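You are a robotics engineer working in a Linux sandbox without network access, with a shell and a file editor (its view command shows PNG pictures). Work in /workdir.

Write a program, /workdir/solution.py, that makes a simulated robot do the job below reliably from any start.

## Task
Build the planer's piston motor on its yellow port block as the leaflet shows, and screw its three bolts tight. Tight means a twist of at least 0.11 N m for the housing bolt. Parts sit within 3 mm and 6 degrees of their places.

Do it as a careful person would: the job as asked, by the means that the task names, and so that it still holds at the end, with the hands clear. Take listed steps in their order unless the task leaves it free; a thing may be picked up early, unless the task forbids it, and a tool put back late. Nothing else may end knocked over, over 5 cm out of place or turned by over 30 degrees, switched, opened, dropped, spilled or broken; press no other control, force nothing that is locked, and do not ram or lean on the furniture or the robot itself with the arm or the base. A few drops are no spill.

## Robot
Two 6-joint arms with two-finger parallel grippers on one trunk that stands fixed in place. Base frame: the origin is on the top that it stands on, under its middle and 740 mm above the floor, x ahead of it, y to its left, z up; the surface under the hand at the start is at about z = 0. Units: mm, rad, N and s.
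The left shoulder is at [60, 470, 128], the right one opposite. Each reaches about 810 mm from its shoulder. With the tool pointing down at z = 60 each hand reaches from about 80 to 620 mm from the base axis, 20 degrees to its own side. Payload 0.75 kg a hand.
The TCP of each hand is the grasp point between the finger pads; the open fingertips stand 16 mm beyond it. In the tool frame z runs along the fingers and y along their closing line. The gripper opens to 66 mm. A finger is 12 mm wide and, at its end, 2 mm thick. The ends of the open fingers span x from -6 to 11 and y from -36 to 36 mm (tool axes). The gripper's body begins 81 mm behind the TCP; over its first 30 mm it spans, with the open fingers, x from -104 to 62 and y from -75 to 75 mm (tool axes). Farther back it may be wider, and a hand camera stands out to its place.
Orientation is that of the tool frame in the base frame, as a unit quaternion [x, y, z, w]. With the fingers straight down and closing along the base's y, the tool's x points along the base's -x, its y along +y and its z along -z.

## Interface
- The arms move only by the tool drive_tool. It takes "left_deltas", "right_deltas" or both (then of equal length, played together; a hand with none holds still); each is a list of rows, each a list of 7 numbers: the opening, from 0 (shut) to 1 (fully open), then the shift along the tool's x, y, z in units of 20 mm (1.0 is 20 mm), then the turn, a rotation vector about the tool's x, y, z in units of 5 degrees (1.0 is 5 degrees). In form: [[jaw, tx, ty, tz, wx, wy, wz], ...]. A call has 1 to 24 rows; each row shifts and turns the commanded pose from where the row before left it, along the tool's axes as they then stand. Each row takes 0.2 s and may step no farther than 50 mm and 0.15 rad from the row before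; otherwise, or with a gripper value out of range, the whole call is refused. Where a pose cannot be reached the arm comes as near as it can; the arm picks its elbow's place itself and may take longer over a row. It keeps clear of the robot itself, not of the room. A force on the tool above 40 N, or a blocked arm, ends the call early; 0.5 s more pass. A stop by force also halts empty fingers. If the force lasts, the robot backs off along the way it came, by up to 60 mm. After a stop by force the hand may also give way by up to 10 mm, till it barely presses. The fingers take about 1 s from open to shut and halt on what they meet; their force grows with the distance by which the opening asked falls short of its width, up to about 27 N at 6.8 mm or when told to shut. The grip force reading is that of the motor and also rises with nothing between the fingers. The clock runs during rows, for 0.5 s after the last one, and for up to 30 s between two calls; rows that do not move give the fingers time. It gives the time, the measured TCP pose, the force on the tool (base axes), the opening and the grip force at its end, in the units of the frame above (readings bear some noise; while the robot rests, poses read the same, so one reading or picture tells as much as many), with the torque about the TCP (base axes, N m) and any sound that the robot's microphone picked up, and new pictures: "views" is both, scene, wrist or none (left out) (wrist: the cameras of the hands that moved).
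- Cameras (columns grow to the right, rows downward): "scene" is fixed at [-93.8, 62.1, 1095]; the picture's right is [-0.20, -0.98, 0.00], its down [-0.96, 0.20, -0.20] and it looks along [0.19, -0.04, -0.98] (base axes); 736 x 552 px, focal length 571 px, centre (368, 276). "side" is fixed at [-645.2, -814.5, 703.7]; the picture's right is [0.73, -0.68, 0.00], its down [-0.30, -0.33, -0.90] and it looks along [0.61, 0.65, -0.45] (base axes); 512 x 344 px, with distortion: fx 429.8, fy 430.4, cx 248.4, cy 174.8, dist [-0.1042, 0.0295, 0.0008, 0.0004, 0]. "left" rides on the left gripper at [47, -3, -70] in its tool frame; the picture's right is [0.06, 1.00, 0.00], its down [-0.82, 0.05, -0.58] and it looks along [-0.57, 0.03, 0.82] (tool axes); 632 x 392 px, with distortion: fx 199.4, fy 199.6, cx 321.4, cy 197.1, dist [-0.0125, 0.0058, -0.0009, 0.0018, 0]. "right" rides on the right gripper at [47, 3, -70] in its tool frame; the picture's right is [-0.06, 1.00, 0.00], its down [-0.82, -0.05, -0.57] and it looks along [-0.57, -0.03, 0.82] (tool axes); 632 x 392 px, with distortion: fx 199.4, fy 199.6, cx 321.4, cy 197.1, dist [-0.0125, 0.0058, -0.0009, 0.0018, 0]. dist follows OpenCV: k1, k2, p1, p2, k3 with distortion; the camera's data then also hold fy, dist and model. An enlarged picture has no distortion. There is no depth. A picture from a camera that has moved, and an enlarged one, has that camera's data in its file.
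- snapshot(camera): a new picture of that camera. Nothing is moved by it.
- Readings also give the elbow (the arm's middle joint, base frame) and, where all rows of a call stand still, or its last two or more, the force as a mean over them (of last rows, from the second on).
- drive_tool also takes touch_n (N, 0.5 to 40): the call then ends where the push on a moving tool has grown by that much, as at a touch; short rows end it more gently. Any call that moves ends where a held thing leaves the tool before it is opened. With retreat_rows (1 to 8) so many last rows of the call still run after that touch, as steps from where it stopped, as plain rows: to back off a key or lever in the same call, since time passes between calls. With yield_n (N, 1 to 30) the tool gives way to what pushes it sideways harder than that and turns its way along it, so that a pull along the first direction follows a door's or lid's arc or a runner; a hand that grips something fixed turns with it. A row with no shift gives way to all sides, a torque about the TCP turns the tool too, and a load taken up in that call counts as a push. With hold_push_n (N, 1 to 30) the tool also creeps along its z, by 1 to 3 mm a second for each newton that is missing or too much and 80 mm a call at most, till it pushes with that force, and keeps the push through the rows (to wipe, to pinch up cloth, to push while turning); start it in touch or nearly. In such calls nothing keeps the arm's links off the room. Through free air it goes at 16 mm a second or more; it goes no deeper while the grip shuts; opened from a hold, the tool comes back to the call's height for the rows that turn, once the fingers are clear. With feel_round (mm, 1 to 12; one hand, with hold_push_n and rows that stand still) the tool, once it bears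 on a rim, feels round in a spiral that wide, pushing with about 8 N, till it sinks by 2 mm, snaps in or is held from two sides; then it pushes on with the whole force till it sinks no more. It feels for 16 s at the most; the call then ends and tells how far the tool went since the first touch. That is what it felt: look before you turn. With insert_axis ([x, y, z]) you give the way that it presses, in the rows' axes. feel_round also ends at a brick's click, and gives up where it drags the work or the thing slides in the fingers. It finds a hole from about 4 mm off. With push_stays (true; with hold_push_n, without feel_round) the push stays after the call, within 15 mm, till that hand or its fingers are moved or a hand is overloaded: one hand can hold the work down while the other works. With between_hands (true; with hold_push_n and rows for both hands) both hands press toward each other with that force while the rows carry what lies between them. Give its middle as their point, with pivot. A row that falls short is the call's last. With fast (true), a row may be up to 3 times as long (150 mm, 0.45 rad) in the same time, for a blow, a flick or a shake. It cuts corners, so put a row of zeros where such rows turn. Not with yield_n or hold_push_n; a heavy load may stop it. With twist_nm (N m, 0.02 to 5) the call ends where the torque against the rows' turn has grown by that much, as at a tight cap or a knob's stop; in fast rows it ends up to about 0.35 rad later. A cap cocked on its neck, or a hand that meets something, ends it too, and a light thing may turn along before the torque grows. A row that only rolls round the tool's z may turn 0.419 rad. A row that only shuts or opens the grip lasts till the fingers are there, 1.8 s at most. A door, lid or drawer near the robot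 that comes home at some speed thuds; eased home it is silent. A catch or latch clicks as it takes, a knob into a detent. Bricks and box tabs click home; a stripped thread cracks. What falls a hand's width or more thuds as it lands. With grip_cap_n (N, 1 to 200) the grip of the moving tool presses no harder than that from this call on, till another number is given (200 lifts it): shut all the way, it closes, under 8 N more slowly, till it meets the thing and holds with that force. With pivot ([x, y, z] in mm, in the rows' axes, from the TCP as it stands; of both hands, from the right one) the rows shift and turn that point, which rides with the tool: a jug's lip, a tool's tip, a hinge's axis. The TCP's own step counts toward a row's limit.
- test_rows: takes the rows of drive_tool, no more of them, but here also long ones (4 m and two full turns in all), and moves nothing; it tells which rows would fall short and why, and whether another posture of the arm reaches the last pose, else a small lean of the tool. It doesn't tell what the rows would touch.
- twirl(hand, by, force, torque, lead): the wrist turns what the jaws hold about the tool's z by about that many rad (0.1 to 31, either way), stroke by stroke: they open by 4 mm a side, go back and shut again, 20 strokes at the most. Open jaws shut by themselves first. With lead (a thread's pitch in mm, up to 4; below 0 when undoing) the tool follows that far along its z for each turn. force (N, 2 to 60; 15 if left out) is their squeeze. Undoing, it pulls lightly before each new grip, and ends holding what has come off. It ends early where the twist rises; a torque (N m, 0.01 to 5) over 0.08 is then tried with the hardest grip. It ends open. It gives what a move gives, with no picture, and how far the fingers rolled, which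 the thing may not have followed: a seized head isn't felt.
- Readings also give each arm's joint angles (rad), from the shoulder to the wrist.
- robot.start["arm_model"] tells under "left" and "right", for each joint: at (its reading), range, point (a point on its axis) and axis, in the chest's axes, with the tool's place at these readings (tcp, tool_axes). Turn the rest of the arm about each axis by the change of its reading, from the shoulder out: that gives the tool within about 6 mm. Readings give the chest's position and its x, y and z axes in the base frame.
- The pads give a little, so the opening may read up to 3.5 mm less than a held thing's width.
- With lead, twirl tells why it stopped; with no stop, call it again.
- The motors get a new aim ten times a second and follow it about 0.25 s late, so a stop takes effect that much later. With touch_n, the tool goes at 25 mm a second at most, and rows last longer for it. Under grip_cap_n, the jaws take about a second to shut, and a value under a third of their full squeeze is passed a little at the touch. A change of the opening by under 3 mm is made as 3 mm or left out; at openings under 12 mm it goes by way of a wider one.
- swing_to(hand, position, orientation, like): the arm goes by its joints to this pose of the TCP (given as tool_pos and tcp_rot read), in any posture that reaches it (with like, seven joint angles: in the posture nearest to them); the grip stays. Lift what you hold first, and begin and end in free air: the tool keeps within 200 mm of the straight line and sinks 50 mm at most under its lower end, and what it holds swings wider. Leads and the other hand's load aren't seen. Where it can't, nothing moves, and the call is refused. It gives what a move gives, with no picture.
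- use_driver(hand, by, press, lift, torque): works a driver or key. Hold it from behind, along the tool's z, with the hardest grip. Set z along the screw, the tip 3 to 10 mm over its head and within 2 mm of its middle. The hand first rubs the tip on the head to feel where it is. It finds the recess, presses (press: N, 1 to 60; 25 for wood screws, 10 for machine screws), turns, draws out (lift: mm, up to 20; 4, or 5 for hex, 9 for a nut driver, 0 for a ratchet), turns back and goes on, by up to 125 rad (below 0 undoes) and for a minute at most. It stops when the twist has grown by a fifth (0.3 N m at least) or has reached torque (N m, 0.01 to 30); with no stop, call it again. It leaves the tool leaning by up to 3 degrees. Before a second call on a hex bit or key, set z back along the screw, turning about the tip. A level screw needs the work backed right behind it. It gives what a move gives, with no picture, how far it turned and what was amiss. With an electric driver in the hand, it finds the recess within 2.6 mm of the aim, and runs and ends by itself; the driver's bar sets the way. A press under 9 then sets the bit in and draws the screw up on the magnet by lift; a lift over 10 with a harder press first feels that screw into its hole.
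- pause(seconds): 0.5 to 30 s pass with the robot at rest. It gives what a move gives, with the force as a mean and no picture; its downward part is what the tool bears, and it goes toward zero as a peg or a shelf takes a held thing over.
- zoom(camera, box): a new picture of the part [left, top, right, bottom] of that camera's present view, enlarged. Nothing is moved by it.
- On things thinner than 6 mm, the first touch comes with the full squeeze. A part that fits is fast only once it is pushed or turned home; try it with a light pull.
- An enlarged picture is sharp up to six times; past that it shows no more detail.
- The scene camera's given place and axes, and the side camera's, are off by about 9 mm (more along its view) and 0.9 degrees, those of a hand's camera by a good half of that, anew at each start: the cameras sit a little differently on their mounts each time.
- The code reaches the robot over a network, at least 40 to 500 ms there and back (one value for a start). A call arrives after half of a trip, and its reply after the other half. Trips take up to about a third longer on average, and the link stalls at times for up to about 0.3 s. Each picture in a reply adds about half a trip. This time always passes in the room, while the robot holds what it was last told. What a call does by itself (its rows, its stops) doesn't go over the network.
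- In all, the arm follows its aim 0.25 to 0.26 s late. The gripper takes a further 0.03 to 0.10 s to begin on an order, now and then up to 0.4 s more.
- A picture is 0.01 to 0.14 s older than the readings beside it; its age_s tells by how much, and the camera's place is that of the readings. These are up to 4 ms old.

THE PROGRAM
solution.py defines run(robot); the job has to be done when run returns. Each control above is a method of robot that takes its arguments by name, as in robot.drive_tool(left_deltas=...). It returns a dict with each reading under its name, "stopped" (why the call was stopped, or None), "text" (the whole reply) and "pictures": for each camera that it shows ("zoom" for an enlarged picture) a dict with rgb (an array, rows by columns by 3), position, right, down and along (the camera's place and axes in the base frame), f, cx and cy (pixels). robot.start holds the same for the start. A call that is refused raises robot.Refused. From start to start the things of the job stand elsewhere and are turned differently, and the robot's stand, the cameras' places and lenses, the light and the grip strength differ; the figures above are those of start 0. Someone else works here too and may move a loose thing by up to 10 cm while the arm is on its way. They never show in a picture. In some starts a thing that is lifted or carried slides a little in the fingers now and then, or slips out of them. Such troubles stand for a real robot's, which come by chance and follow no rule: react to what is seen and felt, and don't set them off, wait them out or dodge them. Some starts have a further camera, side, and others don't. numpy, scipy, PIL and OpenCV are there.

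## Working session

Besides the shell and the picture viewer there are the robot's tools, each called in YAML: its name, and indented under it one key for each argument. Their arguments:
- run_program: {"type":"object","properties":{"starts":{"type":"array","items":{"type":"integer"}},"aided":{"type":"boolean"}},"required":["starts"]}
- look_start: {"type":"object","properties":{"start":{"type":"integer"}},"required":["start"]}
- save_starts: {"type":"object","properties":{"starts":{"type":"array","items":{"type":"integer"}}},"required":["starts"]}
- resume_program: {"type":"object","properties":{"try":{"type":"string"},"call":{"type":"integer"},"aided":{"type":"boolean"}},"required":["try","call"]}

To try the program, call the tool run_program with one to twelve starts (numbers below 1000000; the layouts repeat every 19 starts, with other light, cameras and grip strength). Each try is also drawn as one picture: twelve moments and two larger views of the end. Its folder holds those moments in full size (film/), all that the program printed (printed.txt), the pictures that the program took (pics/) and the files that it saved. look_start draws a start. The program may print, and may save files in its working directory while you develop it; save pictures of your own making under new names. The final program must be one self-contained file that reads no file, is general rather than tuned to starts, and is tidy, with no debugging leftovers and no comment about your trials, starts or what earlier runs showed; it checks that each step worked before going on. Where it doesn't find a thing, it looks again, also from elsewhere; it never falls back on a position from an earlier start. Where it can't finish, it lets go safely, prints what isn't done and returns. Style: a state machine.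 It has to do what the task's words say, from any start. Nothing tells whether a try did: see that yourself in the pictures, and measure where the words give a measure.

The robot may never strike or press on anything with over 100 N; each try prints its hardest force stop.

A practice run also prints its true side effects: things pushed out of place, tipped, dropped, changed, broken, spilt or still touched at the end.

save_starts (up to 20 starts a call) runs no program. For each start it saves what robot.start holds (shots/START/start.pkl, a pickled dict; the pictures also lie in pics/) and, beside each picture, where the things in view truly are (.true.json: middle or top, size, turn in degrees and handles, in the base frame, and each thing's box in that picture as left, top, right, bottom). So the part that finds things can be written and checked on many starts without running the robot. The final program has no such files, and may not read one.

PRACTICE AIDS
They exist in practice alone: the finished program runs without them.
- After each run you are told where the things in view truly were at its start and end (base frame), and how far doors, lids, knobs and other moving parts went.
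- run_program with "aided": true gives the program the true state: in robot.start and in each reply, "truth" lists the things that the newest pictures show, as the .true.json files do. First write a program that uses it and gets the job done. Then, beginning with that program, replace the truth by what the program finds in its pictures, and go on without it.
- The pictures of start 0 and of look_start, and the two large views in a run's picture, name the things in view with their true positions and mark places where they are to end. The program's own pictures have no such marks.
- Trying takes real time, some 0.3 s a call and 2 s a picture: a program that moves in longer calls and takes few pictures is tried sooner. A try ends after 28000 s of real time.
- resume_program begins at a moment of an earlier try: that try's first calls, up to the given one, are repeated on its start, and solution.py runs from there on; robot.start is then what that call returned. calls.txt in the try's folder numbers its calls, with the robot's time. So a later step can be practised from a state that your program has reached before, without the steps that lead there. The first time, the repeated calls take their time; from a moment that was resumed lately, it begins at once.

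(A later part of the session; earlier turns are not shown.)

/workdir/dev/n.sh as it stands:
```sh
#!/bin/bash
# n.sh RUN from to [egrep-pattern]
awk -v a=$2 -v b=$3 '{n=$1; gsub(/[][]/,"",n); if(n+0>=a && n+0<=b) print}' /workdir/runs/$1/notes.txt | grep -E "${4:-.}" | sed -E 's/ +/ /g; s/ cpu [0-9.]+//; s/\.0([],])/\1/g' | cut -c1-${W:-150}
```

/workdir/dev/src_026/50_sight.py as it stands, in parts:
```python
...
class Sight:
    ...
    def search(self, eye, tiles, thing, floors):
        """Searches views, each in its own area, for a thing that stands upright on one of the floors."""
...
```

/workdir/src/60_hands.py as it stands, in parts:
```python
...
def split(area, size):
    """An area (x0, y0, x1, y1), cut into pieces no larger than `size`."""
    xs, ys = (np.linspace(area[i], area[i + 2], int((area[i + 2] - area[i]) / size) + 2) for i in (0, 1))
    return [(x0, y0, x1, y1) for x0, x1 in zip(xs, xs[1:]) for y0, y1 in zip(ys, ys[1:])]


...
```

run_program:
  starts: [0,1,2,3,4,5,6,7,8,9,10,11]
  aided: true

```text
start 0: the program ran to its end; ended at 778 s after 330 calls; force stops 0; side effects: none; picture: runs/042_start0/film.png
truly, at the start (base frame, mm): valve plate middle [75.0, 145.0, 16.0], turned -70.0 degrees; cylinder barrel middle [175.0, 179.0, 24.0], turned -86.0 degrees; ball guide middle [295.0, 129.0, 7.0], turned -108.0 degrees; piston retainer middle [75.0, 235.0, 15.0], turned -90.0 degrees; motor piston middle [59.0, -169.0, 29.0], turned -90.0 degrees; motor piston middle [59.0, -215.0, 29.0], turned -90.0 degrees; motor piston middle [59.0, -261.0, 29.0], turned -90.0 degrees; motor piston middle [105.0, -169.0, 29.0], turned -90.0 degrees; motor piston middle [105.0, -215.0, 29.0], turned -90.0 degrees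; motor piston middle [105.0, -261.0, 29.0], turned -90.0 degrees; motor piston middle [151.0, -169.0, 29.0], turned -90.0 degrees; motor piston middle [151.0, -215.0, 29.0], turned -90.0 degrees; motor piston middle [151.0, -261.0, 29.0], turned -90.0 degrees; drive shaft middle [250.0, -166.0, 58.0], turned -90.0 degrees; thrust plate middle [75.0, 325.0, 16.0], turned -90.0 degrees; motor housing middle [210.0, 320.0, 49.0], turned -80.0 degrees
truly, at the end (base frame, mm): valve plate middle [75.0, 145.0, 16.0], turned -70.0 degrees; cylinder barrel middle [175.0, 179.0, 24.0], turned -86.0 degrees; ball guide middle [295.0, 129.0, 7.0], turned -108.0 degrees; piston retainer middle [75.0, 235.0, 15.0], turned -90.0 degrees; motor piston middle [59.0, -169.0, 29.0], turned -90.0 degrees; motor piston middle [59.0, -215.0, 29.0], turned -90.0 degrees; motor piston middle [59.0, -261.0, 29.0], turned -90.0 degrees; motor piston middle [105.0, -169.0, 29.0], turned -90.0 degrees; motor piston middle [105.0, -215.0, 29.0], turned -90.0 degrees; motor piston middle [105.0, -261.0, 29.0], turned -90.0 degrees; motor piston middle [151.0, -169.0, 29.0], turned -90.0 degrees; motor piston middle [151.0, -215.0, 29.0], turned -90.0 degrees; motor piston middle [151.0, -261.0, 29.0], turned -90.0 degrees; drive shaft middle [250.0, -166.0, 58.0], turned -90.0 degrees; thrust plate middle [75.0, 325.0, 16.0], turned -90.0 degrees; motor housing middle [217.0, -6.0, 93.0], turned -129.0 degrees
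Trouble: rehearsed turn
Trouble: rehearsed turn
Trouble: dev: search cut
Not fitted: housing bolt, housing bolt, housing bolt
Bolts not tight: 3
calls 330 wall 1188 cpu 214

start 1: the program ran to its end; ended at 374 s after 187 calls; force stops 0; side effects: none; picture: runs/042_start1/film.png
truly, at the start (base frame, mm): valve plate middle [75.0, 145.0, 16.0], turned -70.0 degrees; cylinder barrel middle [180.0, 167.0, 24.0], turned -102.0 degrees; ball guide middle [262.0, 170.0, 7.0], turned -65.0 degrees; piston retainer middle [75.0, 235.0, 15.0], turned -90.0 degrees; motor piston middle [59.0, -169.0, 29.0], turned -90.0 degrees; motor piston middle [59.0, -215.0, 29.0], turned -90.0 degrees; motor piston middle [59.0, -261.0, 29.0], turned -90.0 degrees; motor piston middle [105.0, -169.0, 29.0], turned -90.0 degrees; motor piston middle [105.0, -215.0, 29.0], turned -90.0 degrees; motor piston middle [105.0, -261.0, 29.0], turned -90.0 degrees; motor piston middle [151.0, -169.0, 29.0], turned -90.0 degrees; motor piston middle [151.0, -215.0, 29.0], turned -90.0 degrees; motor piston middle [151.0, -261.0, 29.0], turned -90.0 degrees; drive shaft middle [250.0, -166.0, 58.0], turned -90.0 degrees; thrust plate middle [75.0, 325.0, 16.0], turned -90.0 degrees; motor housing middle [226.0, 285.0, 49.0], turned -89.0 degrees
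truly, at the end (base frame, mm): valve plate middle [75.0, 145.0, 16.0], turned -70.0 degrees; cylinder barrel middle [180.0, 167.0, 24.0], turned -102.0 degrees; ball guide middle [262.0, 170.0, 7.0], turned -65.0 degrees; piston retainer middle [75.0, 235.0, 15.0], turned -90.0 degrees; motor piston middle [59.0, -169.0, 29.0], turned -90.0 degrees; motor piston middle [59.0, -215.0, 29.0], turned -90.0 degrees; motor piston middle [59.0, -261.0, 29.0], turned -90.0 degrees; motor piston middle [105.0, -169.0, 29.0], turned -90.0 degrees; motor piston middle [105.0, -215.0, 29.0], turned -90.0 degrees; motor piston middle [105.0, -261.0, 29.0], turned -90.0 degrees; motor piston middle [151.0, -169.0, 29.0], turned -90.0 degrees; motor piston middle [151.0, -215.0, 29.0], turned -90.0 degrees; motor piston middle [151.0, -261.0, 29.0], turned -90.0 degrees; drive shaft middle [250.0, -166.0, 58.0], turned -90.0 degrees; thrust plate middle [75.0, 325.0, 16.0], turned -90.0 degrees; motor housing middle [221.0, -8.0, 95.0], turned -99.0 degrees
Trouble: the housing bolt is not where it should be
Trouble: the motor housing is not where it should be
Trouble: the motor housing is not where it should be
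Trouble: the motor housing is not where it should be
Trouble: the motor housing is not where it should be
Trouble: the motor housing is not where it should be
Trouble: the motor housing is not where it should be
Trouble: the motor housing is not where it should be
Trouble: the motor housing is not where it should be
Trouble: the motor housing is not where it should be
Trouble: the motor housing is not where it should be
Not fitted: housing bolt, housing bolt, housing bolt
Bolts not tight: 3
calls 187 wall 797 cpu 139

start 2: the program ran to its end; ended at 4433 s after 2783 calls; force stops 0; side effects: none; picture: runs/042_start2/film.png
truly, at the start (base frame, mm): valve plate middle [75.0, 145.0, 16.0], turned -70.0 degrees; cylinder barrel middle [161.0, 146.0, 24.0], turned -96.0 degrees; ball guide middle [236.0, 163.0, 7.0], turned -112.0 degrees; piston retainer middle [75.0, 235.0, 15.0], turned -90.0 degrees; motor piston middle [59.0, -169.0, 29.0], turned -90.0 degrees; motor piston middle [59.0, -215.0, 29.0], turned -90.0 degrees; motor piston middle [59.0, -261.0, 29.0], turned -90.0 degrees; motor piston middle [105.0, -169.0, 29.0], turned -90.0 degrees; motor piston middle [105.0, -215.0, 29.0], turned -90.0 degrees; motor piston middle [105.0, -261.0, 29.0], turned -90.0 degrees; motor piston middle [151.0, -169.0, 29.0], turned -90.0 degrees; motor piston middle [151.0, -215.0, 29.0], turned -90.0 degrees; motor piston middle [151.0, -261.0, 29.0], turned -90.0 degrees; drive shaft middle [250.0, -166.0, 58.0], turned -90.0 degrees; thrust plate middle [75.0, 325.0, 16.0], turned -90.0 degrees; motor housing middle [286.0, 265.0, 49.0], turned -102.0 degrees
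truly, at the end (base frame, mm): valve plate middle [75.0, 145.0, 16.0], turned -70.0 degrees; cylinder barrel middle [161.0, 146.0, 24.0], turned -96.0 degrees; ball guide middle [236.0, 163.0, 7.0], turned -112.0 degrees; piston retainer middle [75.0, 235.0, 15.0], turned -90.0 degrees; motor piston middle [59.0, -169.0, 29.0], turned -90.0 degrees; motor piston middle [59.0, -215.0, 29.0], turned -90.0 degrees; motor piston middle [59.0, -261.0, 29.0], turned -90.0 degrees; motor piston middle [105.0, -169.0, 29.0], turned -90.0 degrees; motor piston middle [105.0, -215.0, 29.0], turned -90.0 degrees; motor piston middle [105.0, -261.0, 29.0], turned -90.0 degrees; motor piston middle [151.0, -169.0, 29.0], turned -90.0 degrees; motor piston middle [151.0, -215.0, 29.0], turned -90.0 degrees; motor piston middle [151.0, -261.0, 29.0], turned -90.0 degrees; drive shaft middle [250.0, -166.0, 58.0], turned -90.0 degrees; thrust plate middle [75.0, 325.0, 16.0], turned -90.0 degrees; motor housing middle [219.0, 0.0, 93.0], turned -91.0 degrees
 (right hand): the held thing left the tool; the commanded pose is now the measured one
Trouble: stopped in row 5 (right hand): the held thing left the tool; the commanded pose is now the measured one
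Trouble: stopped in row 6 (right hand): the held thing left the tool; the commanded pose is now the measured one
Trouble: stopped in row 6 (right hand): the held thing left the tool; the commanded pose is now the measured one
Trouble: stopped in row 7 (right hand): the held thing left the tool; the commanded pose is now the measured one
Trouble: stopped in row 6 (right hand): the held thing left the tool; the commanded pose is now the measured one
Trouble: stopped in row 7 (right hand): the held thing left the tool; the commanded pose is now the measured one
Trouble: stopped in row 6 (right hand): the held thing left the tool; the commanded pose is now the measured one
Trouble: stopped in row 8 (right hand): the held thing left the tool; the commanded pose is now the measured one
Trouble: stopped in row 8 (right hand): the held thing left the tool; the commanded pose is now the measured one
Trouble: stopped in row 7 (right hand): the held thing left the tool; the commanded pose is now the measured one
Trouble: stopped in row 7 (right hand): the held thing left the tool; the commanded pose is now the measured one
Trouble: stopped in row 7 (right hand): the held thing left the tool; the commanded pose is now the measured one
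Trouble: stopped in row 6 (right hand): the held thing left the tool; the commanded pose is now the measured one
Trouble: stopped in row 7 (right hand): the held thing left the tool; the commanded pose is now the measured one
Trouble: stopped in row 6 (right hand): the held thing left the tool; the commanded pose is now the measured one
Traceback (most recent call last):
  File "solution.py", line 1135, in spot
    if self.look(arm, [*marks, thing], [thing], margin)[-1] <= least:
       ~~~~~~~~~^^^^^^^^^^^^^^^^^^^^^^^^^^^^^^^^^^^^^^^
  File "solution.py", line 1128, in look
    view = self.picture(arm, np.vstack([thing.corners(margin) for thing in focus]))
  File "solution.py", line 1063, in picture
    view = View(self.robot.zoom(camera=eye.name, box=box)["pictures"]["zoom"])
                ~~~~~~~~~~~~~~~^^^^^^^^^^^^^^^^^^^^^^^^^^
  File "solution.py", line 2033, in g
    if time.time()-T0>CAP[0]: raise TimeoutError('dev cap')
                              ^^^^^^^^^^^^^^^^^^^^^^^^^^^^^
TimeoutError: dev cap
calls 2784 wall 4301 cpu 781

start 3: the program ran to its end; ended at 5243 s after 2367 calls; force stops 0; side effects: none; picture: runs/042_start3/film.png
truly, at the start (base frame, mm): valve plate middle [75.0, 145.0, 16.0], turned -70.0 degrees; cylinder barrel middle [174.0, 146.0, 24.0], turned -76.0 degrees; ball guide middle [307.0, 158.0, 7.0], turned -117.0 degrees; piston retainer middle [75.0, 235.0, 15.0], turned -90.0 degrees; motor piston middle [59.0, -169.0, 29.0], turned -90.0 degrees; motor piston middle [59.0, -215.0, 29.0], turned -90.0 degrees; motor piston middle [59.0, -261.0, 29.0], turned -90.0 degrees; motor piston middle [105.0, -169.0, 29.0], turned -90.0 degrees; motor piston middle [105.0, -215.0, 29.0], turned -90.0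 degrees; motor piston middle [105.0, -261.0, 29.0], turned -90.0 degrees; motor piston middle [151.0, -169.0, 29.0], turned -90.0 degrees; motor piston middle [151.0, -215.0, 29.0], turned -90.0 degrees; motor piston middle [151.0, -261.0, 29.0], turned -90.0 degrees; drive shaft middle [250.0, -166.0, 58.0], turned -90.0 degrees; thrust plate middle [75.0, 325.0, 16.0], turned -90.0 degrees; motor housing middle [290.0, 276.0, 49.0], turned -80.0 degrees
truly, at the end (base frame, mm): valve plate middle [75.0, 145.0, 16.0], turned -70.0 degrees; cylinder barrel middle [174.0, 146.0, 24.0], turned -76.0 degrees; ball guide middle [307.0, 158.0, 7.0], turned -117.0 degrees; piston retainer middle [75.0, 235.0, 15.0], turned -90.0 degrees; motor piston middle [59.0, -169.0, 29.0], turned -90.0 degrees; motor piston middle [59.0, -215.0, 29.0], turned -90.0 degrees; motor piston middle [59.0, -261.0, 29.0], turned -90.0 degrees; motor piston middle [105.0, -169.0, 29.0], turned -90.0 degrees; motor piston middle [105.0, -215.0, 29.0], turned -90.0 degrees; motor piston middle [105.0, -261.0, 29.0], turned -90.0 degrees; motor piston middle [151.0, -169.0, 29.0], turned -90.0 degrees; motor piston middle [151.0, -215.0, 29.0], turned -90.0 degrees; motor piston middle [151.0, -261.0, 29.0], turned -90.0 degrees; drive shaft middle [250.0, -166.0, 58.0], turned -90.0 degrees; thrust plate middle [75.0, 325.0, 16.0], turned -90.0 degrees; motor housing middle [219.0, 0.0, 93.0], turned -91.0 degrees
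ng left the tool; the commanded pose is now the measured one
Trouble: stopped in row 7 (left hand): the held thing left the tool; the commanded pose is now the measured one
Trouble: stopped in row 6 (left hand): the held thing left the tool; the commanded pose is now the measured one
Trouble: stopped in row 7 (left hand): the held thing left the tool; the commanded pose is now the measured one
Trouble: stopped in row 6 (left hand): the held thing left the tool; the commanded pose is now the measured one
Trouble: stopped in row 6 (left hand): the held thing left the tool; the commanded pose is now the measured one
Trouble: stopped in row 7 (left hand): the held thing left the tool; the commanded pose is now the measured one
Trouble: stopped in row 7 (left hand): the held thing left the tool; the commanded pose is now the measured one
Trouble: stopped in row 7 (left hand): the held thing left the tool; the commanded pose is now the measured one
Trouble: stopped in row 7 (left hand): the held thing left the tool; the commanded pose is now the measured one
Trouble: stopped in row 7 (left hand): the held thing left the tool; the commanded pose is now the measured one
Trouble: stopped in row 7 (left hand): the held thing left the tool; the commanded pose is now the measured one
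Trouble: stopped in row 6 (left hand): the held thing left the tool; the commanded pose is now the measured one
Trouble: stopped in row 6 (left hand): the held thing left the tool; the commanded pose is now the measured one
Trouble: stopped in row 6 (left hand): the held thing left the tool; the commanded pose is now the measured one
Trouble: stopped in row 6 (left hand): the held thing left the tool; the commanded pose is now the measured one
Trouble: stopped in row 7 (left hand): the held thing left the tool; the commanded pose is now the measured one
Traceback (most recent call last):
  File "solution.py", line 921, in follow
    self.drive(aims + [aims[-1]] * 2 + [aims[-1] - heading * play])
    ~~~~~~~~~~^^^^^^^^^^^^^^^^^^^^^^^^^^^^^^^^^^^^^^^^^^^^^^^^^^^^^
  File "solution.py", line 868, in drive
    stop = self.play(self.rows(aims), aims[-1])
  File "solution.py", line 875, in play
    reply = self.robot.drive_tool(**{self.name + "_deltas": rows[first:first + 24]}, **options)
  File "solution.py", line 2033, in g
    if time.time()-T0>CAP[0]: raise TimeoutError('dev cap')
                              ^^^^^^^^^^^^^^^^^^^^^^^^^^^^^
TimeoutError: dev cap
calls 2368 wall 4301 cpu 612

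start 4: the program ran to its end; ended at 540 s after 229 calls; force stops 0; side effects: none; picture: runs/042_start4/film.png
truly, at the start (base frame, mm): valve plate middle [75.0, 145.0, 16.0], turned -70.0 degrees; cylinder barrel middle [165.0, 177.0, 24.0], turned -84.0 degrees; ball guide middle [237.0, 138.0, 7.0], turned -82.0 degrees; piston retainer middle [75.0, 235.0, 15.0], turned -90.0 degrees; motor piston middle [59.0, -169.0, 29.0], turned -90.0 degrees; motor piston middle [59.0, -215.0, 29.0], turned -90.0 degrees; motor piston middle [59.0, -261.0, 29.0], turned -90.0 degrees; motor piston middle [105.0, -169.0, 29.0], turned -90.0 degrees; motor piston middle [105.0, -215.0, 29.0], turned -90.0 degrees; motor piston middle [105.0, -261.0, 29.0], turned -90.0 degrees; motor piston middle [151.0, -169.0, 29.0], turned -90.0 degrees; motor piston middle [151.0, -215.0, 29.0], turned -90.0 degrees; motor piston middle [151.0, -261.0, 29.0], turned -90.0 degrees; drive shaft middle [250.0, -166.0, 58.0], turned -90.0 degrees; thrust plate middle [75.0, 325.0, 16.0], turned -90.0 degrees; motor housing middle [255.0, 313.0, 49.0], turned -98.0 degrees
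truly, at the end (base frame, mm): valve plate middle [75.0, 145.0, 16.0], turned -70.0 degrees; cylinder barrel middle [165.0, 177.0, 24.0], turned -84.0 degrees; ball guide middle [237.0, 138.0, 7.0], turned -82.0 degrees; piston retainer middle [75.0, 235.0, 15.0], turned -90.0 degrees; motor piston middle [59.0, -169.0, 29.0], turned -90.0 degrees; motor piston middle [59.0, -215.0, 29.0], turned -90.0 degrees; motor piston middle [59.0, -261.0, 29.0], turned -90.0 degrees; motor piston middle [105.0, -169.0, 29.0], turned -90.0 degrees; motor piston middle [105.0, -215.0, 29.0], turned -90.0 degrees; motor piston middle [105.0, -261.0, 29.0], turned -90.0 degrees; motor piston middle [151.0, -169.0, 29.0], turned -90.0 degrees; motor piston middle [151.0, -215.0, 29.0], turned -90.0 degrees; motor piston middle [151.0, -261.0, 29.0], turned -90.0 degrees; drive shaft middle [250.0, -166.0, 58.0], turned -90.0 degrees; thrust plate middle [75.0, 325.0, 16.0], turned -90.0 degrees; motor housing middle [217.0, -6.0, 93.0], turned -126.0 degrees
Trouble: rehearsed turn
Trouble: dev: search cut
Not fitted: housing bolt, housing bolt, housing bolt
Bolts not tight: 3
calls 229 wall 985 cpu 183

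start 5: the program ran to its end; ended at 4942 s after 2671 calls; force stops 1, the hardest at 40 N; side effects: none; picture: runs/042_start5/film.png
truly, at the start (base frame, mm): valve plate middle [75.0, 145.0, 16.0], turned -70.0 degrees; cylinder barrel middle [192.0, 155.0, 24.0], turned -79.0 degrees; ball guide middle [280.0, 202.0, 7.0], turned -82.0 degrees; piston retainer middle [75.0, 235.0, 15.0], turned -90.0 degrees; motor piston middle [59.0, -169.0, 29.0], turned -90.0 degrees; motor piston middle [59.0, -215.0, 29.0], turned -90.0 degrees; motor piston middle [59.0, -261.0, 29.0], turned -90.0 degrees; motor piston middle [105.0, -169.0, 29.0], turned -90.0 degrees; motor piston middle [105.0, -215.0, 29.0], turned -90.0 degrees; motor piston middle [105.0, -261.0, 29.0], turned -90.0 degrees; motor piston middle [151.0, -169.0, 29.0], turned -90.0 degrees; motor piston middle [151.0, -215.0, 29.0], turned -90.0 degrees; motor piston middle [151.0, -261.0, 29.0], turned -90.0 degrees; drive shaft middle [250.0, -166.0, 58.0], turned -90.0 degrees; thrust plate middle [75.0, 325.0, 16.0], turned -90.0 degrees; motor housing middle [301.0, 310.0, 49.0], turned -55.0 degrees
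truly, at the end (base frame, mm): valve plate middle [75.0, 145.0, 16.0], turned -70.0 degrees; cylinder barrel middle [192.0, 155.0, 24.0], turned -79.0 degrees; ball guide middle [280.0, 202.0, 7.0], turned -82.0 degrees; piston retainer middle [75.0, 235.0, 15.0], turned -90.0 degrees; motor piston middle [59.0, -169.0, 29.0], turned -90.0 degrees; motor piston middle [59.0, -215.0, 29.0], turned -90.0 degrees; motor piston middle [59.0, -261.0, 29.0], turned -90.0 degrees; motor piston middle [105.0, -169.0, 29.0], turned -90.0 degrees; motor piston middle [105.0, -215.0, 29.0], turned -90.0 degrees; motor piston middle [105.0, -261.0, 29.0], turned -90.0 degrees; motor piston middle [151.0, -169.0, 29.0], turned -90.0 degrees; motor piston middle [151.0, -215.0, 29.0], turned -90.0 degrees; motor piston middle [151.0, -261.0, 29.0], turned -90.0 degrees; drive shaft middle [250.0, -166.0, 58.0], turned -90.0 degrees; thrust plate middle [75.0, 325.0, 16.0], turned -90.0 degrees; motor housing middle [219.0, 0.0, 93.0], turned -90.0 degrees
ng left the tool; the commanded pose is now the measured one
Trouble: stopped in row 1 (left hand): the force on the tool passed its limit at 40 N (the readings are from after the stop); the commanded pose is now the measured one
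Trouble: silent kick
Trouble: stopped in row 6 (right hand): the held thing left the tool; the commanded pose is now the measured one
Trouble: stopped in row 7 (left hand): the held thing left the tool; the commanded pose is now the measured one
Trouble: stopped in row 7 (left hand): the held thing left the tool; the commanded pose is now the measured one
Trouble: stopped in row 7 (left hand): the held thing left the tool; the commanded pose is now the measured one
Trouble: stopped in row 6 (left hand): the held thing left the tool; the commanded pose is now the measured one
Trouble: stopped in row 6 (left hand): the held thing left the tool; the commanded pose is now the measured one
Trouble: stopped in row 6 (left hand): the held thing left the tool; the commanded pose is now the measured one
Trouble: stopped in row 7 (left hand): the held thing left the tool; the commanded pose is now the measured one
Trouble: stopped in row 5 (left hand): the held thing left the tool; the commanded pose is now the measured one
Trouble: stopped in row 6 (left hand): the held thing left the tool; the commanded pose is now the measured one
Trouble: stopped in row 6 (right hand): the held thing left the tool; the commanded pose is now the measured one
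Trouble: stopped in row 5 (left hand): the held thing left the tool; the commanded pose is now the measured one
Trouble: stopped in row 6 (left hand): the held thing left the tool; the commanded pose is now the measured one
Trouble: stopped in row 6 (left hand): the held thing left the tool; the commanded pose is now the measured one
Trouble: stopped in row 5 (left hand): the held thing left the tool; the commanded pose is now the measured one
Traceback (most recent call last):
  File "solution.py", line 1022, in set_jaw
    self.drive([self.aim])
    ~~~~~~~~~~^^^^^^^^^^^^
  File "solution.py", line 868, in drive
    stop = self.play(self.rows(aims), aims[-1])
  File "solution.py", line 875, in play
    reply = self.robot.drive_tool(**{self.name + "_deltas": rows[first:first + 24]}, **options)
  File "solution.py", line 2033, in g
    if time.time()-T0>CAP[0]: raise TimeoutError('dev cap')
                              ^^^^^^^^^^^^^^^^^^^^^^^^^^^^^
TimeoutError: dev cap
calls 2672 wall 4301 cpu 595

start 6: the program ran to its end; ended at 1565 s after 871 calls; force stops 0; side effects: none; picture: runs/042_start6/film.png
truly, at the start (base frame, mm): valve plate middle [75.0, 145.0, 16.0], turned -70.0 degrees; cylinder barrel middle [185.0, 140.0, 24.0], turned -82.0 degrees; ball guide middle [183.0, 206.0, 7.0], turned -90.0 degrees; piston retainer middle [75.0, 235.0, 15.0], turned -90.0 degrees; motor piston middle [59.0, -169.0, 29.0], turned -90.0 degrees; motor piston middle [59.0, -215.0, 29.0], turned -90.0 degrees; motor piston middle [59.0, -261.0, 29.0], turned -90.0 degrees; motor piston middle [105.0, -169.0, 29.0], turned -90.0 degrees; motor piston middle [105.0, -215.0, 29.0], turned -90.0 degrees; motor piston middle [105.0, -261.0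, 29.0], turned -90.0 degrees; motor piston middle [151.0, -169.0, 29.0], turned -90.0 degrees; motor piston middle [151.0, -215.0, 29.0], turned -90.0 degrees; motor piston middle [151.0, -261.0, 29.0], turned -90.0 degrees; drive shaft middle [250.0, -166.0, 58.0], turned -90.0 degrees; thrust plate middle [75.0, 325.0, 16.0], turned -90.0 degrees; motor housing middle [276.0, 256.0, 49.0], turned -86.0 degrees
truly, at the end (base frame, mm): valve plate middle [210.0, 0.0, 51.0], turned -90.0 degrees; cylinder barrel middle [210.0, 0.0, 77.0], turned -91.0 degrees; ball guide middle [210.0, 0.0, 100.0], turned -161.0 degrees; piston retainer middle [210.0, 0.0, 103.0], turned -51.0 degrees; motor piston middle [214.0, 21.0, 85.0], turned -103.0 degrees; motor piston middle [226.0, 13.0, 85.0], turned -108.0 degrees; motor piston middle [231.0, 0.0, 85.0], turned -109.0 degrees; motor piston middle [190.0, -8.0, 85.0], turned -104.0 degrees; motor piston middle [190.0, 8.0, 85.0], turned -100.0 degrees; motor piston middle [199.0, 18.0, 85.0], turned -95.0 degrees; motor piston middle [226.0, -14.0, 85.0], turned -120.0 degrees; motor piston middle [214.0, -21.0, 85.0], turned -91.0 degrees; motor piston middle [199.0, -19.0, 85.0], turned -95.0 degrees; drive shaft middle [210.0, 0.0, 108.0], turned -87.0 degrees; thrust plate middle [210.0, -1.0, 112.0], turned -69.0 degrees; motor housing middle [276.0, 256.0, 49.0], turned -86.0 degrees
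Trouble: a pose is out of reach
Trouble: a pose is out of reach
Trouble: a pose is out of reach
Trouble: a pose is out of reach
Trouble: a pose is out of reach
Trouble: a pose is out of reach
Trouble: a pose is out of reach
Trouble: a pose is out of reach
Trouble: a pose is out of reach
Trouble: a pose is out of reach
Trouble: a pose is out of reach
Trouble: a pose is out of reach
Not fitted: motor housing, housing bolt, housing bolt, housing bolt
Bolts not tight: 3
calls 871 wall 2474 cpu 291

start 7: the program ran to its end; ended at 1518 s after 855 calls; force stops 0; side effects: none; picture: runs/042_start7/film.png
truly, at the start (base frame, mm): valve plate middle [75.0, 145.0, 16.0], turned -70.0 degrees; cylinder barrel middle [194.0, 166.0, 24.0], turned -78.0 degrees; ball guide middle [263.0, 166.0, 7.0], turned -84.0 degrees; piston retainer middle [75.0, 235.0, 15.0], turned -90.0 degrees; motor piston middle [59.0, -169.0, 29.0], turned -90.0 degrees; motor piston middle [59.0, -215.0, 29.0], turned -90.0 degrees; motor piston middle [59.0, -261.0, 29.0], turned -90.0 degrees; motor piston middle [105.0, -169.0, 29.0], turned -90.0 degrees; motor piston middle [105.0, -215.0, 29.0], turned -90.0 degrees; motor piston middle [105.0, -261.0, 29.0], turned -90.0 degrees; motor piston middle [151.0, -169.0, 29.0], turned -90.0 degrees; motor piston middle [151.0, -215.0, 29.0], turned -90.0 degrees; motor piston middle [151.0, -261.0, 29.0], turned -90.0 degrees; drive shaft middle [250.0, -166.0, 58.0], turned -90.0 degrees; thrust plate middle [75.0, 325.0, 16.0], turned -90.0 degrees; motor housing middle [314.0, 314.0, 49.0], turned -95.0 degrees
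truly, at the end (base frame, mm): valve plate middle [210.0, 0.0, 51.0], turned -90.0 degrees; cylinder barrel middle [210.0, 0.0, 77.0], turned -90.0 degrees; ball guide middle [210.0, 0.0, 100.0], turned -93.0 degrees; piston retainer middle [210.0, 0.0, 103.0], turned -90.0 degrees; motor piston middle [213.0, 21.0, 85.0], turned -112.0 degrees; motor piston middle [226.0, 14.0, 85.0], turned -104.0 degrees; motor piston middle [231.0, 0.0, 85.0], turned -110.0 degrees; motor piston middle [189.0, -7.0, 85.0], turned -92.0 degrees; motor piston middle [190.0, 7.0, 85.0], turned -93.0 degrees; motor piston middle [199.0, 18.0, 85.0], turned -93.0 degrees; motor piston middle [226.0, -13.0, 85.0], turned -123.0 degrees; motor piston middle [213.0, -21.0, 85.0], turned -96.0 degrees; motor piston middle [199.0, -19.0, 85.0], turned -47.0 degrees; drive shaft middle [210.0, 0.0, 108.0], turned -88.0 degrees; thrust plate middle [209.0, -1.0, 112.0], turned -70.0 degrees; motor housing middle [314.0, 313.0, 49.0], turned -95.0 degrees
Trouble: a pose is out of reach
Trouble: a pose is out of reach
Trouble: a pose is out of reach
Trouble: a pose is out of reach
Trouble: a pose is out of reach
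Trouble: a pose is out of reach
Trouble: a pose is out of reach
Trouble: a pose is out of reach
Trouble: a pose is out of reach
Trouble: a pose is out of reach
Trouble: a pose is out of reach
Not fitted: motor housing, housing bolt, housing bolt, housing bolt
Bolts not tight: 3
calls 855 wall 2249 cpu 241

start 8: the program ran to its end; ended at 1344 s after 789 calls; force stops 0; side effects: none; picture: runs/042_start8/film.png
truly, at the start (base frame, mm): valve plate middle [75.0, 145.0, 16.0], turned -70.0 degrees; cylinder barrel middle [199.0, 162.0, 24.0], turned -87.0 degrees; ball guide middle [266.0, 154.0, 7.0], turned -113.0 degrees; piston retainer middle [75.0, 239.0, 15.0], turned -89.0 degrees; motor piston middle [59.0, -169.0, 29.0], turned -90.0 degrees; motor piston middle [59.0, -215.0, 29.0], turned -90.0 degrees; motor piston middle [59.0, -261.0, 29.0], turned -90.0 degrees; motor piston middle [105.0, -169.0, 29.0], turned -90.0 degrees; motor piston middle [105.0, -215.0, 29.0], turned -90.0 degrees; motor piston middle [105.0, -261.0, 29.0], turned -90.0 degrees; motor piston middle [151.0, -169.0, 29.0], turned -90.0 degrees; motor piston middle [151.0, -215.0, 29.0], turned -90.0 degrees; motor piston middle [151.0, -261.0, 29.0], turned -90.0 degrees; drive shaft middle [250.0, -166.0, 58.0], turned -90.0 degrees; thrust plate middle [75.0, 325.0, 16.0], turned -90.0 degrees; motor housing middle [295.0, 296.0, 49.0], turned -66.0 degrees
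truly, at the end (base frame, mm): valve plate middle [210.0, 0.0, 51.0], turned -91.0 degrees; cylinder barrel middle [210.0, 0.0, 77.0], turned -89.0 degrees; ball guide middle [210.0, 0.0, 100.0], turned -129.0 degrees; piston retainer middle [210.0, 0.0, 103.0], turned -89.0 degrees; motor piston middle [214.0, 21.0, 85.0], turned -110.0 degrees; motor piston middle [226.0, 14.0, 85.0], turned -120.0 degrees; motor piston middle [231.0, 0.0, 85.0], turned -118.0 degrees; motor piston middle [190.0, -8.0, 85.0], turned -102.0 degrees; motor piston middle [189.0, 7.0, 85.0], turned -79.0 degrees; motor piston middle [199.0, 18.0, 85.0], turned -100.0 degrees; motor piston middle [226.0, -14.0, 85.0], turned -88.0 degrees; motor piston middle [214.0, -22.0, 85.0], turned -91.0 degrees; motor piston middle [200.0, -19.0, 85.0], turned -70.0 degrees; drive shaft middle [211.0, -1.0, 126.0], turned -68.0 degrees; thrust plate middle [75.0, 325.0, 16.0], turned -90.0 degrees; motor housing middle [295.0, 296.0, 49.0], turned -66.0 degrees
Trouble: rehearsed drop
Trouble: rehearsed drop
Trouble: rehearsed drop
Trouble: rehearsed drop
Trouble: rehearsed drop
Trouble: rehearsed drop
Trouble: stopped in row 6 (right hand): the held thing left the tool; the commanded pose is now the measured one
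Trouble: rehearsed drop
Trouble: rehearsed drop
Trouble: a pose is out of reach
Trouble: a pose is out of reach
Trouble: a pose is out of reach
Trouble: a pose is out of reach
Trouble: a pose is out of reach
Trouble: a pose is out of reach
Trouble: a pose is out of reach
Trouble: a pose is out of reach
Trouble: a pose is out of reach
Trouble: a pose is out of reach
Not fitted: drive shaft, thrust plate, motor housing, housing bolt, housing bolt, housing bolt
Bolts not tight: 3
calls 789 wall 1948 cpu 218

start 9: the program ran to its end; ended at 1813 s after 928 calls; force stops 0; side effects: none; picture: runs/042_start9/film.png
truly, at the start (base frame, mm): valve plate middle [75.0, 145.0, 16.0], turned -70.0 degrees; cylinder barrel middle [167.0, 145.0, 24.0], turned -99.0 degrees; ball guide middle [278.0, 175.0, 7.0], turned -105.0 degrees; piston retainer middle [75.0, 235.0, 15.0], turned -90.0 degrees; motor piston middle [59.0, -169.0, 29.0], turned -90.0 degrees; motor piston middle [59.0, -215.0, 29.0], turned -90.0 degrees; motor piston middle [59.0, -261.0, 29.0], turned -90.0 degrees; motor piston middle [105.0, -169.0, 29.0], turned -90.0 degrees; motor piston middle [105.0, -215.0, 29.0], turned -90.0 degrees; motor piston middle [105.0, -261.0, 29.0], turned -90.0 degrees; motor piston middle [151.0, -169.0, 29.0], turned -90.0 degrees; motor piston middle [151.0, -215.0, 29.0], turned -90.0 degrees; motor piston middle [151.0, -261.0, 29.0], turned -90.0 degrees; drive shaft middle [250.0, -166.0, 58.0], turned -90.0 degrees; thrust plate middle [75.0, 325.0, 16.0], turned -90.0 degrees; motor housing middle [254.0, 289.0, 49.0], turned -57.0 degrees
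truly, at the end (base frame, mm): cylinder barrel middle [210.0, 0.0, 77.0], turned -50.0 degrees; ball guide middle [210.0, 0.0, 100.0], turned -70.0 degrees; piston retainer middle [210.0, 0.0, 103.0], turned -90.0 degrees; motor piston middle [214.0, 21.0, 85.0], turned -99.0 degrees; motor piston middle [226.0, 14.0, 85.0], turned -89.0 degrees; motor piston middle [231.0, 0.0, 85.0], turned -99.0 degrees; motor piston middle [190.0, -8.0, 85.0], turned -101.0 degrees; motor piston middle [190.0, 7.0, 85.0], turned -100.0 degrees; motor piston middle [199.0, 18.0, 85.0], turned -94.0 degrees; motor piston middle [226.0, -14.0, 85.0], turned -97.0 degrees; motor piston middle [213.0, -22.0, 85.0], turned -95.0 degrees; motor piston middle [199.0, -19.0, 85.0], turned -95.0 degrees; drive shaft middle [210.0, 0.0, 108.0], turned -89.0 degrees; thrust plate middle [210.0, 0.0, 112.0], turned -71.0 degrees; motor housing middle [219.0, 0.0, 93.0], turned -91.0 degrees; housing bolt middle [257.0, 0.0, 92.0], turned -31.0 degrees
Trouble: rehearsed drop
Trouble: the cylinder barrel is not where it should be
Trouble: rehearsed drop
Trouble: rehearsed drop
Trouble: rehearsed drop
Trouble: rehearsed drop
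Trouble: rehearsed drop
Trouble: rehearsed drop
Trouble: rehearsed drop
Trouble: rehearsed drop
Trouble: rehearsed drop
Trouble: rehearsed drop
Trouble: the housing bolt is held up
Trouble: the housing bolt is held up
Trouble: the housing bolt is held up
Trouble: the housing bolt is held up
Trouble: the housing bolt is held up
Trouble: the housing bolt is held up
Trouble: the housing bolt is held up
Trouble: the housing bolt is held up
Trouble: rehearsed drop
Bolts not tight: 3
calls 928 wall 2463 cpu 263

start 10: the program ran to its end; ended at 1299 s after 753 calls; force stops 0; side effects: none; picture: runs/042_start10/film.png
truly, at the start (base frame, mm): valve plate middle [75.0, 145.0, 16.0], turned -70.0 degrees; cylinder barrel middle [174.0, 145.0, 24.0], turned -101.0 degrees; ball guide middle [255.0, 147.0, 7.0], turned -67.0 degrees; piston retainer middle [75.0, 235.0, 15.0], turned -90.0 degrees; motor piston middle [59.0, -169.0, 29.0], turned -90.0 degrees; motor piston middle [59.0, -215.0, 29.0], turned -90.0 degrees; motor piston middle [59.0, -261.0, 29.0], turned -90.0 degrees; motor piston middle [105.0, -169.0, 29.0], turned -90.0 degrees; motor piston middle [105.0, -215.0, 29.0], turned -90.0 degrees; motor piston middle [105.0, -261.0, 29.0], turned -90.0 degrees; motor piston middle [151.0, -169.0, 29.0], turned -90.0 degrees; motor piston middle [151.0, -215.0, 29.0], turned -90.0 degrees; motor piston middle [151.0, -261.0, 29.0], turned -90.0 degrees; drive shaft middle [250.0, -166.0, 58.0], turned -90.0 degrees; thrust plate middle [75.0, 325.0, 16.0], turned -90.0 degrees; motor housing middle [273.0, 266.0, 49.0], turned -49.0 degrees
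truly, at the end (base frame, mm): cylinder barrel middle [210.0, 0.0, 77.0], turned -89.0 degrees; ball guide middle [210.0, 0.0, 100.0], turned -78.0 degrees; piston retainer middle [210.0, 0.0, 103.0], turned -89.0 degrees; motor piston middle [214.0, 21.0, 85.0], turned -110.0 degrees; motor piston middle [226.0, 14.0, 85.0], turned -81.0 degrees; motor piston middle [231.0, 0.0, 85.0], turned -100.0 degrees; motor piston middle [190.0, -8.0, 85.0], turned -103.0 degrees; motor piston middle [190.0, 7.0, 85.0], turned -99.0 degrees; motor piston middle [199.0, 18.0, 85.0], turned -92.0 degrees; motor piston middle [227.0, -14.0, 85.0], turned -114.0 degrees; motor piston middle [214.0, -21.0, 85.0], turned -105.0 degrees; motor piston middle [200.0, -19.0, 85.0], turned -42.0 degrees; drive shaft middle [210.0, 0.0, 108.0], turned -87.0 degrees; thrust plate middle [210.0, 0.0, 112.0], turned -69.0 degrees; motor housing middle [218.0, 0.0, 93.0], turned -89.0 degrees; housing bolt middle [257.0, 0.0, 92.0], turned -35.0 degrees
Trouble: rehearsed drop
Trouble: stopped in row 7 (left hand): the held thing left the tool; the commanded pose is now the measured one
Trouble: rehearsed drop
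Trouble: rehearsed drop
Trouble: rehearsed drop
Trouble: rehearsed drop
Trouble: rehearsed drop
Trouble: rehearsed drop
Trouble: rehearsed drop
Trouble: rehearsed drop
Trouble: rehearsed drop
Trouble: rehearsed drop
Bolts not tight: 3
calls 753 wall 2000 cpu 208

start 11: the program ran to its end; ended at 1437 s after 849 calls; force stops 0; side effects: none; picture: runs/042_start11/film.png
truly, at the start (base frame, mm): valve plate middle [75.0, 145.0, 16.0], turned -70.0 degrees; cylinder barrel middle [181.0, 143.0, 24.0], turned -92.0 degrees; ball guide middle [180.0, 211.0, 7.0], turned -93.0 degrees; piston retainer middle [75.0, 235.0, 15.0], turned -90.0 degrees; motor piston middle [59.0, -169.0, 29.0], turned -90.0 degrees; motor piston middle [59.0, -215.0, 29.0], turned -90.0 degrees; motor piston middle [59.0, -261.0, 29.0], turned -90.0 degrees; motor piston middle [105.0, -169.0, 29.0], turned -90.0 degrees; motor piston middle [105.0, -215.0, 29.0], turned -90.0 degrees; motor piston middle [105.0, -261.0, 29.0], turned -90.0 degrees; motor piston middle [151.0, -169.0, 29.0], turned -90.0 degrees; motor piston middle [151.0, -215.0, 29.0], turned -90.0 degrees; motor piston middle [151.0, -261.0, 29.0], turned -90.0 degrees; drive shaft middle [250.0, -166.0, 58.0], turned -90.0 degrees; thrust plate middle [75.0, 325.0, 16.0], turned -90.0 degrees; motor housing middle [182.0, 327.0, 49.0], turned -79.0 degrees
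truly, at the end (base frame, mm): valve plate middle [210.0, 0.0, 51.0], turned -91.0 degrees; cylinder barrel middle [210.0, 0.0, 77.0], turned -91.0 degrees; ball guide middle [211.0, 0.0, 100.0], turned -101.0 degrees; piston retainer middle [210.0, 0.0, 103.0], turned -91.0 degrees; motor piston middle [200.0, -18.0, 85.0], turned -82.0 degrees; motor piston middle [214.0, -21.0, 85.0], turned -41.0 degrees; motor piston middle [227.0, -14.0, 85.0], turned -117.0 degrees; motor piston middle [199.0, 19.0, 85.0], turned -109.0 degrees; motor piston middle [190.0, 8.0, 85.0], turned -100.0 degrees; motor piston middle [190.0, -7.0, 85.0], turned -95.0 degrees; motor piston middle [232.0, 0.0, 85.0], turned -101.0 degrees; motor piston middle [227.0, 14.0, 85.0], turned -75.0 degrees; motor piston middle [214.0, 22.0, 85.0], turned -87.0 degrees; drive shaft middle [210.0, 0.0, 108.0], turned -92.0 degrees; thrust plate middle [211.0, 0.0, 112.0], turned -67.0 degrees; motor housing middle [218.0, -1.0, 93.0], turned -90.0 degrees
Trouble: rehearsed drop
Trouble: the valve plate is not where it should be
Trouble: rehearsed drop
Trouble: rehearsed drop
Trouble: rehearsed drop
Trouble: rehearsed drop
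Trouble: rehearsed drop
Trouble: rehearsed drop
Trouble: rehearsed drop
Trouble: rehearsed drop
Trouble: rehearsed drop
Trouble: rehearsed drop
Trouble: the housing bolt is held up
Trouble: the housing bolt is held up
Trouble: the housing bolt is held up
Trouble: the housing bolt is held up
Trouble: the housing bolt is held up
Trouble: the housing bolt is held up
Trouble: the housing bolt is held up
Trouble: the housing bolt is held up
Trouble: rehearsed drop
Bolts not tight: 3
calls 849 wall 2079 cpu 245
```

```bash
cd /workdir/runs; for i in 2 3 5; do echo "== $i"; grep -cE "\] REL \[" 042_start$i/notes.txt; grep -E "REL (KICK|turned)|silent|DROPPED|force on" 042_start$i/notes.txt | cut -c1-150 | head -8; done; grep -hE "\] REL \[" 042_start[235]/notes.txt | head -12; echo; W=140 ../dev/n.sh 042_start2 0 400 "STATE|TROUBLE|REL|CONFIRM|DROPPED" | sed -n 8,60p
```

```text
== 2
104
[137] DROPPED housing turned by 8 -83.0
[201] DROPPED housing turned by -17 -103.0
[321] REL turned 15.6
[377] REL turned 15.6
[454] REL turned 15.6
[1146] REL turned 15.2
[1352] REL turned 15.6
[1381] REL turned 15.6
== 3
58
[134] DROPPED housing turned by -25 -112.0
[216] DROPPED housing turned by -46 -131.0
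[351] REL turned 15.5
[2195] REL turned 15.5
== 5
114
[134] DROPPED housing turned by 45 -42.0
[205] DROPPED housing turned by -18 -105.0
[267] REL turned 13.1
[806] REL turned 15.6
[1172] REL turned 15.6
[1221] REL turned 15.6
[1393] REL turned 15.6
[1618] REL turned 15.6
[267] REL [-0.11 -0.47  6.51] 11.8 -91.0 -91.0
[272] REL [ 0.11 -2.39  6.11] 11.8 -93.0 -93.0
[277] REL [-0.4  -1.92  9.07] 11.8 -91.0 -91.0
[282] REL [-0.84 -0.39  1.99] 11.8 -91.0 -91.0
[287] REL [ 0.01 -1.55  1.84] 11.8 -91.0 -91.0
[314] REL [-0.18  0.03  0.77] 11.8 -91.0 -91.0
[319] REL [-1.08 -0.46  0.83] 11.8 -91.0 -91.0
[375] REL [-1.06 -0.39  3.73] 11.8 -91.0 -91.0
[387] REL [-1.4  -0.58  4.35] 11.8 -91.0 -91.0
[437] REL [-0.91 -0.39  3.19] 11.8 -91.0 -91.0
[442] REL [-0.42 -0.13  0.61] 11.8 -91.0 -91.0
[447] REL [-1.84 -0.88  4.76] 11.8 -91.0 -91.0

[126] STATE check housing bolt 3 t=242
[137] DROPPED housing turned by 8 -83.0
[137] STATE recover housing bolt 3 t=258
[138] STATE find housing bolt 3 t=260
[154] CONFIRM housing bolt True [0.61 0.51] [253.3 2.69 92.14] 0 -> [253.63 1.71 93.83] 1
[154] STATE fetch housing bolt 3 t=292
[168] STATE fit housing bolt 3 t=311
[188] STATE check housing bolt 3 t=347
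[201] DROPPED housing turned by -17 -103.0
[201] STATE recover housing bolt 3 t=367
[202] STATE find housing bolt 3 t=368
[218] CONFIRM housing bolt True [0.63 0.63] [251.87 -12.79 92.22] 0 -> [252.93 -11.83 94.34] 2
[218] STATE fetch housing bolt 3 t=400
[231] STATE fit housing bolt 3 t=418
[255] STATE check housing bolt 3 t=459
[267] REL [-0.11 -0.47 6.51] 11.8 -91.0 -91.0
[272] REL [ 0.11 -2.39 6.11] 11.8 -93.0 -93.0
[277] REL [-0.4 -1.92 9.07] 11.8 -91.0 -91.0
[282] REL [-0.84 -0.39 1.99] 11.8 -91.0 -91.0
[287] REL [ 0.01 -1.55 1.84] 11.8 -91.0 -91.0
[290] STATE recover housing bolt 3 t=510
[292] STATE find housing bolt 3 t=513
[304] CONFIRM housing bolt True [0.63 0.57] [253.23 -3.28 92.26] 0 -> [253.66 -1.87 92.62] 1
[304] STATE check housing bolt 3 t=532
[314] REL [-0.18 0.03 0.77] 11.8 -91.0 -91.0
[319] REL [-1.08 -0.46 0.83] 11.8 -91.0 -91.0
[321] REL turned 15.6
[330] STATE recover housing bolt 3 t=570
[332] STATE find housing bolt 3 t=572
[344] CONFIRM housing bolt True [0.62 0.56] [253.18 -3.13 92.26] 0 -> [253.85 -1.84 92.78] 2
[344] STATE check housing bolt 3 t=592
[353] STATE recover housing bolt 3 t=606
[355] STATE find housing bolt 3 t=609
[367] CONFIRM housing bolt True [0.62 0.54] [253.13 -3.14 92.27] 0 -> [253.66 -1.75 92.57] 1
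[367] STATE check housing bolt 3 t=629
[375] REL [-1.06 -0.39 3.73] 11.8 -91.0 -91.0
[377] REL turned 15.6
[387] REL [-1.4 -0.58 4.35] 11.8 -91.0 -91.0
[390] STATE recover housing bolt 3 t=662
[392] STATE find housing bolt 3 t=665
```

```bash
cd /workdir/runs; echo "== start1"; W=150 ../dev/n.sh 042_start1 108 135 "STATE|TROUBLE|truth|h sink|h enter|SOUND|fit " | tail -24; echo "== start5 kicks"; grep -B1 -A1 -E "REL KICK|silent" 042_start5/notes.txt | grep -v " mv " | cut -c1-170; python3 - <<'E'
import re,numpy as np
R=[]
for i in (2,3,5):
    for l in open('042_start%d/notes.txt'%i):
        m=re.search(r'REL (KICK )?\[(.*)\] (\S+) (\S+) (\S+)',l)
        if m and 'None' not in l: R.append([i,*map(float,m.group(2).split()),*map(float,m.groups()[2:]),bool(m.group(1))])
R=np.array(R); np.set_printoptions(suppress=True,precision=1,linewidth=200)
print(len(R),np.histogram(R[:,3],[-5,1,3,5,7,10,20])); print(R[(np.abs(R[:,5]-R[:,6])>2.5)|(R[:,7]>0)]); print(np.unique(R[:,5],return_counts=True))
E
```

```text
== start1
[115] fit housing bolt f 386 sup 0.55 mer 0.54 d [ 0. -3.15 1.62] [-1.19 -0.04 0.12] chi 1.7
[115] fit housing bolt f 386 sup 0.56 mer 0.56 d [ 0. -3.36 2.15] [-1.1 -0.05 0.25] chi 0.7
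[115] fit port block f 386 sup 0.76 mer 0.74 d [-1.32 -0.06 2.86] [-0.11 -0.35 -0.23] chi 2.0
[115] fit motor housing f 386 sup 0.56 mer 0.49 d [ 0.6 -1.63 0.44] [-0.24 -1.01 0.05] chi 4.0
[122] fit housing bolt f 384 sup 0.59 mer 0.59 d [-0.02 -0.05 0.18] [0.04 0.03 0.01] chi 0.2
[122] fit housing bolt f 384 sup 0.59 mer 0.59 d [-0.02 -0.08 0.27] [0.06 0.03 0.02] chi 0.1
[122] fit port block f 384 sup 0.84 mer 0.84 d [-0.07 -0. 0.02] [-0.08 -0.03 -0.07] chi 0.6
[122] fit motor housing f 384 sup 0.55 mer 0.53 d [ 0.68 -0.72 0.4 ] [-0.11 -0.35 -0.06] chi 2.5
[124] h enter z123 [ 0.89 0.01 -6.21] F [1.8, 4.6, 2]
[125] h sink z123 [ 0.43 -1.32 -18.67] F [1.4, 1.7, 0.1]
[126] h sink z123 [ -0.55 -1.12 -30.19] F [-0.4, -1.4, -1.6]
[127] h sink z123 [ 0.48 -1.38 -42.21] F [1.4, 2.6, -0.2]
[128] h sink z123 [ -0.18 -1.58 -52.67] F [-0.2, -1.3, -1.8]
[129] h sink z123 [ -0.84 -1.14 -65.23] F [2.2, 4.9, 2.3]
[129] h sink z42 [-0.57 -2.16 15.81] F [2.2, 4.9, 2.3]
[130] h sink z42 [ 1.05 -1.66 3.01] F [2.1, 3.4, 1.4]
[132] truth motor housing [[221, -8, 95], -99, 3]
[133] STATE check housing bolt 3 t=261
[134] fit port block f 643 sup 0.63 mer 0.63 d [-0.23 -0.51 -0.22] [-0.02 0.07 -0.04] chi 0.6
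[134] fit motor housing f 643 sup 0.03 mer 0.03 d [-0.04 0.09 -0.39] [-0.02 -0.04 -0.06] chi 0.5
[134] fit housing bolt f 643 sup 0.07 mer 0.07 d [-0.07 0.01 -0.19] [ 0.01 -0.38 -5.48] chi 0.4
[134] TROUBLE check housing bolt 3 Trouble('the housing bolt is not where it should be')
[134] STATE recover housing bolt 3 t=261
[135] STATE find housing bolt 3 t=264
== start5 kicks
276 (array([ 24,  77, 118,  28,  13,  16]), array([-5,  1,  3,  5,  7, 10, 20]))
[[  5.    1.    1.6   7.4  12.  -89.  -92.    0. ]
 [  5.   -1.2   1.4  12.9  12.2 -89.  -85.    0. ]
 [  5.   -0.1  -0.    7.   12.  -91.  -98.    0. ]]
(array([-93., -92., -91., -90., -89.]), array([  1,  11, 160,  95,   9]))
```

```bash
cd /workdir/runs; c=$(grep -m1 "TROUBLE fit housing bolt.*held up" 042_start9/notes.txt | sed -E 's/^\[([0-9]+)\].*/\1/'); echo $c; W=150 ../dev/n.sh 042_start9 $((c-50)) $((c+14)) "STATE|TROUBLE|truth motor h|h sink|h enter|CONFIRM|DROPPED|PLACED|SLID|fit motor" | tail -42
```

```text
723
[675] fit motor housing f 374 sup 0.60 mer 0.59 d [ 0.56 -0.36 0.25] [-0.09 -0.22 -0.1 ] chi 1.7
[677] h enter z124 [-0.51 -1.65 -8.74] F [-0.4, -3.4, -4.4]
[678] DROPPED housing bolt [-0.49 -1.7 -8.46]
[678] TROUBLE fit housing bolt 3 Trouble('rehearsed drop')
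[678] STATE recover housing bolt 3 t=1310
[679] STATE find housing bolt 3 t=1312
[687] fit motor housing f 521 sup 0.57 mer 0.56 d [-0.33 0.4 0.98] [0.11 0.16 0.16] chi 1.5
[695] CONFIRM housing bolt True [0.52 0.43] [257.55 2.8 92.75] 0 -> [258.58 1.26 92.19] 1
[695] STATE fetch housing bolt 3 t=1348
[713] STATE fit housing bolt 3 t=1378
[715] SLID housing bolt [0.04 0.65 1.72] [-0.25 0.4 0.29]
[715] fit motor housing f 373 sup 0.59 mer 0.58 d [0.1 0.31 1.07] [ 0.13 -0.21 -0.49] chi 1.3
[719] fit motor housing f 376 sup 0.58 mer 0.58 d [ 0.18 -0.03 0.12] [ 0.18 -0.07 -0.11] chi 1.1
[722] h enter z124 [-0.28 0.1 -3.4 ] F [0.1, -0.6, -0.9]
[723] h sink z124 [ 0.65 -5.44 -3.84] F [1.8, -5.8, 9.5]
[723] TROUBLE fit housing bolt 3 Trouble('the housing bolt is held up')
[723] STATE recover housing bolt 3 t=1398
[724] STATE fit housing bolt 3 t=1401
[726] SLID housing bolt [ 1.76 0.32 -0.54] [-0.12 1.27 0.24]
[726] fit motor housing f 376 sup 0.59 mer 0.58 d [0.07 0.23 0.58] [ 0.2 -0.13 -0.02] chi 1.0
[729] SLID housing bolt [ 1.76 -0.04 -0.22] [0.03 1.11 0.02]
[729] fit motor housing f 376 sup 0.55 mer 0.54 d [0.13 0.09 0.27] [ 0.02 -0.19 0.02] chi 0.9
[731] h enter z124 [ 1.05 -1.3 -3.38] F [0, 1.2, -0.4]
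[732] h sink z124 [ 1.12 -1.64 -3.39] F [-0.5, -0.6, 5.7]
[732] TROUBLE fit housing bolt 3 Trouble('the housing bolt is held up')
[732] STATE recover housing bolt 3 t=1417
[733] STATE fit housing bolt 3 t=1419
[735] fit motor housing f 378 sup 0.57 mer 0.57 d [ 0.05 -0.06 0.06] [ 0.14 -0.12 0.04] chi 0.7
```

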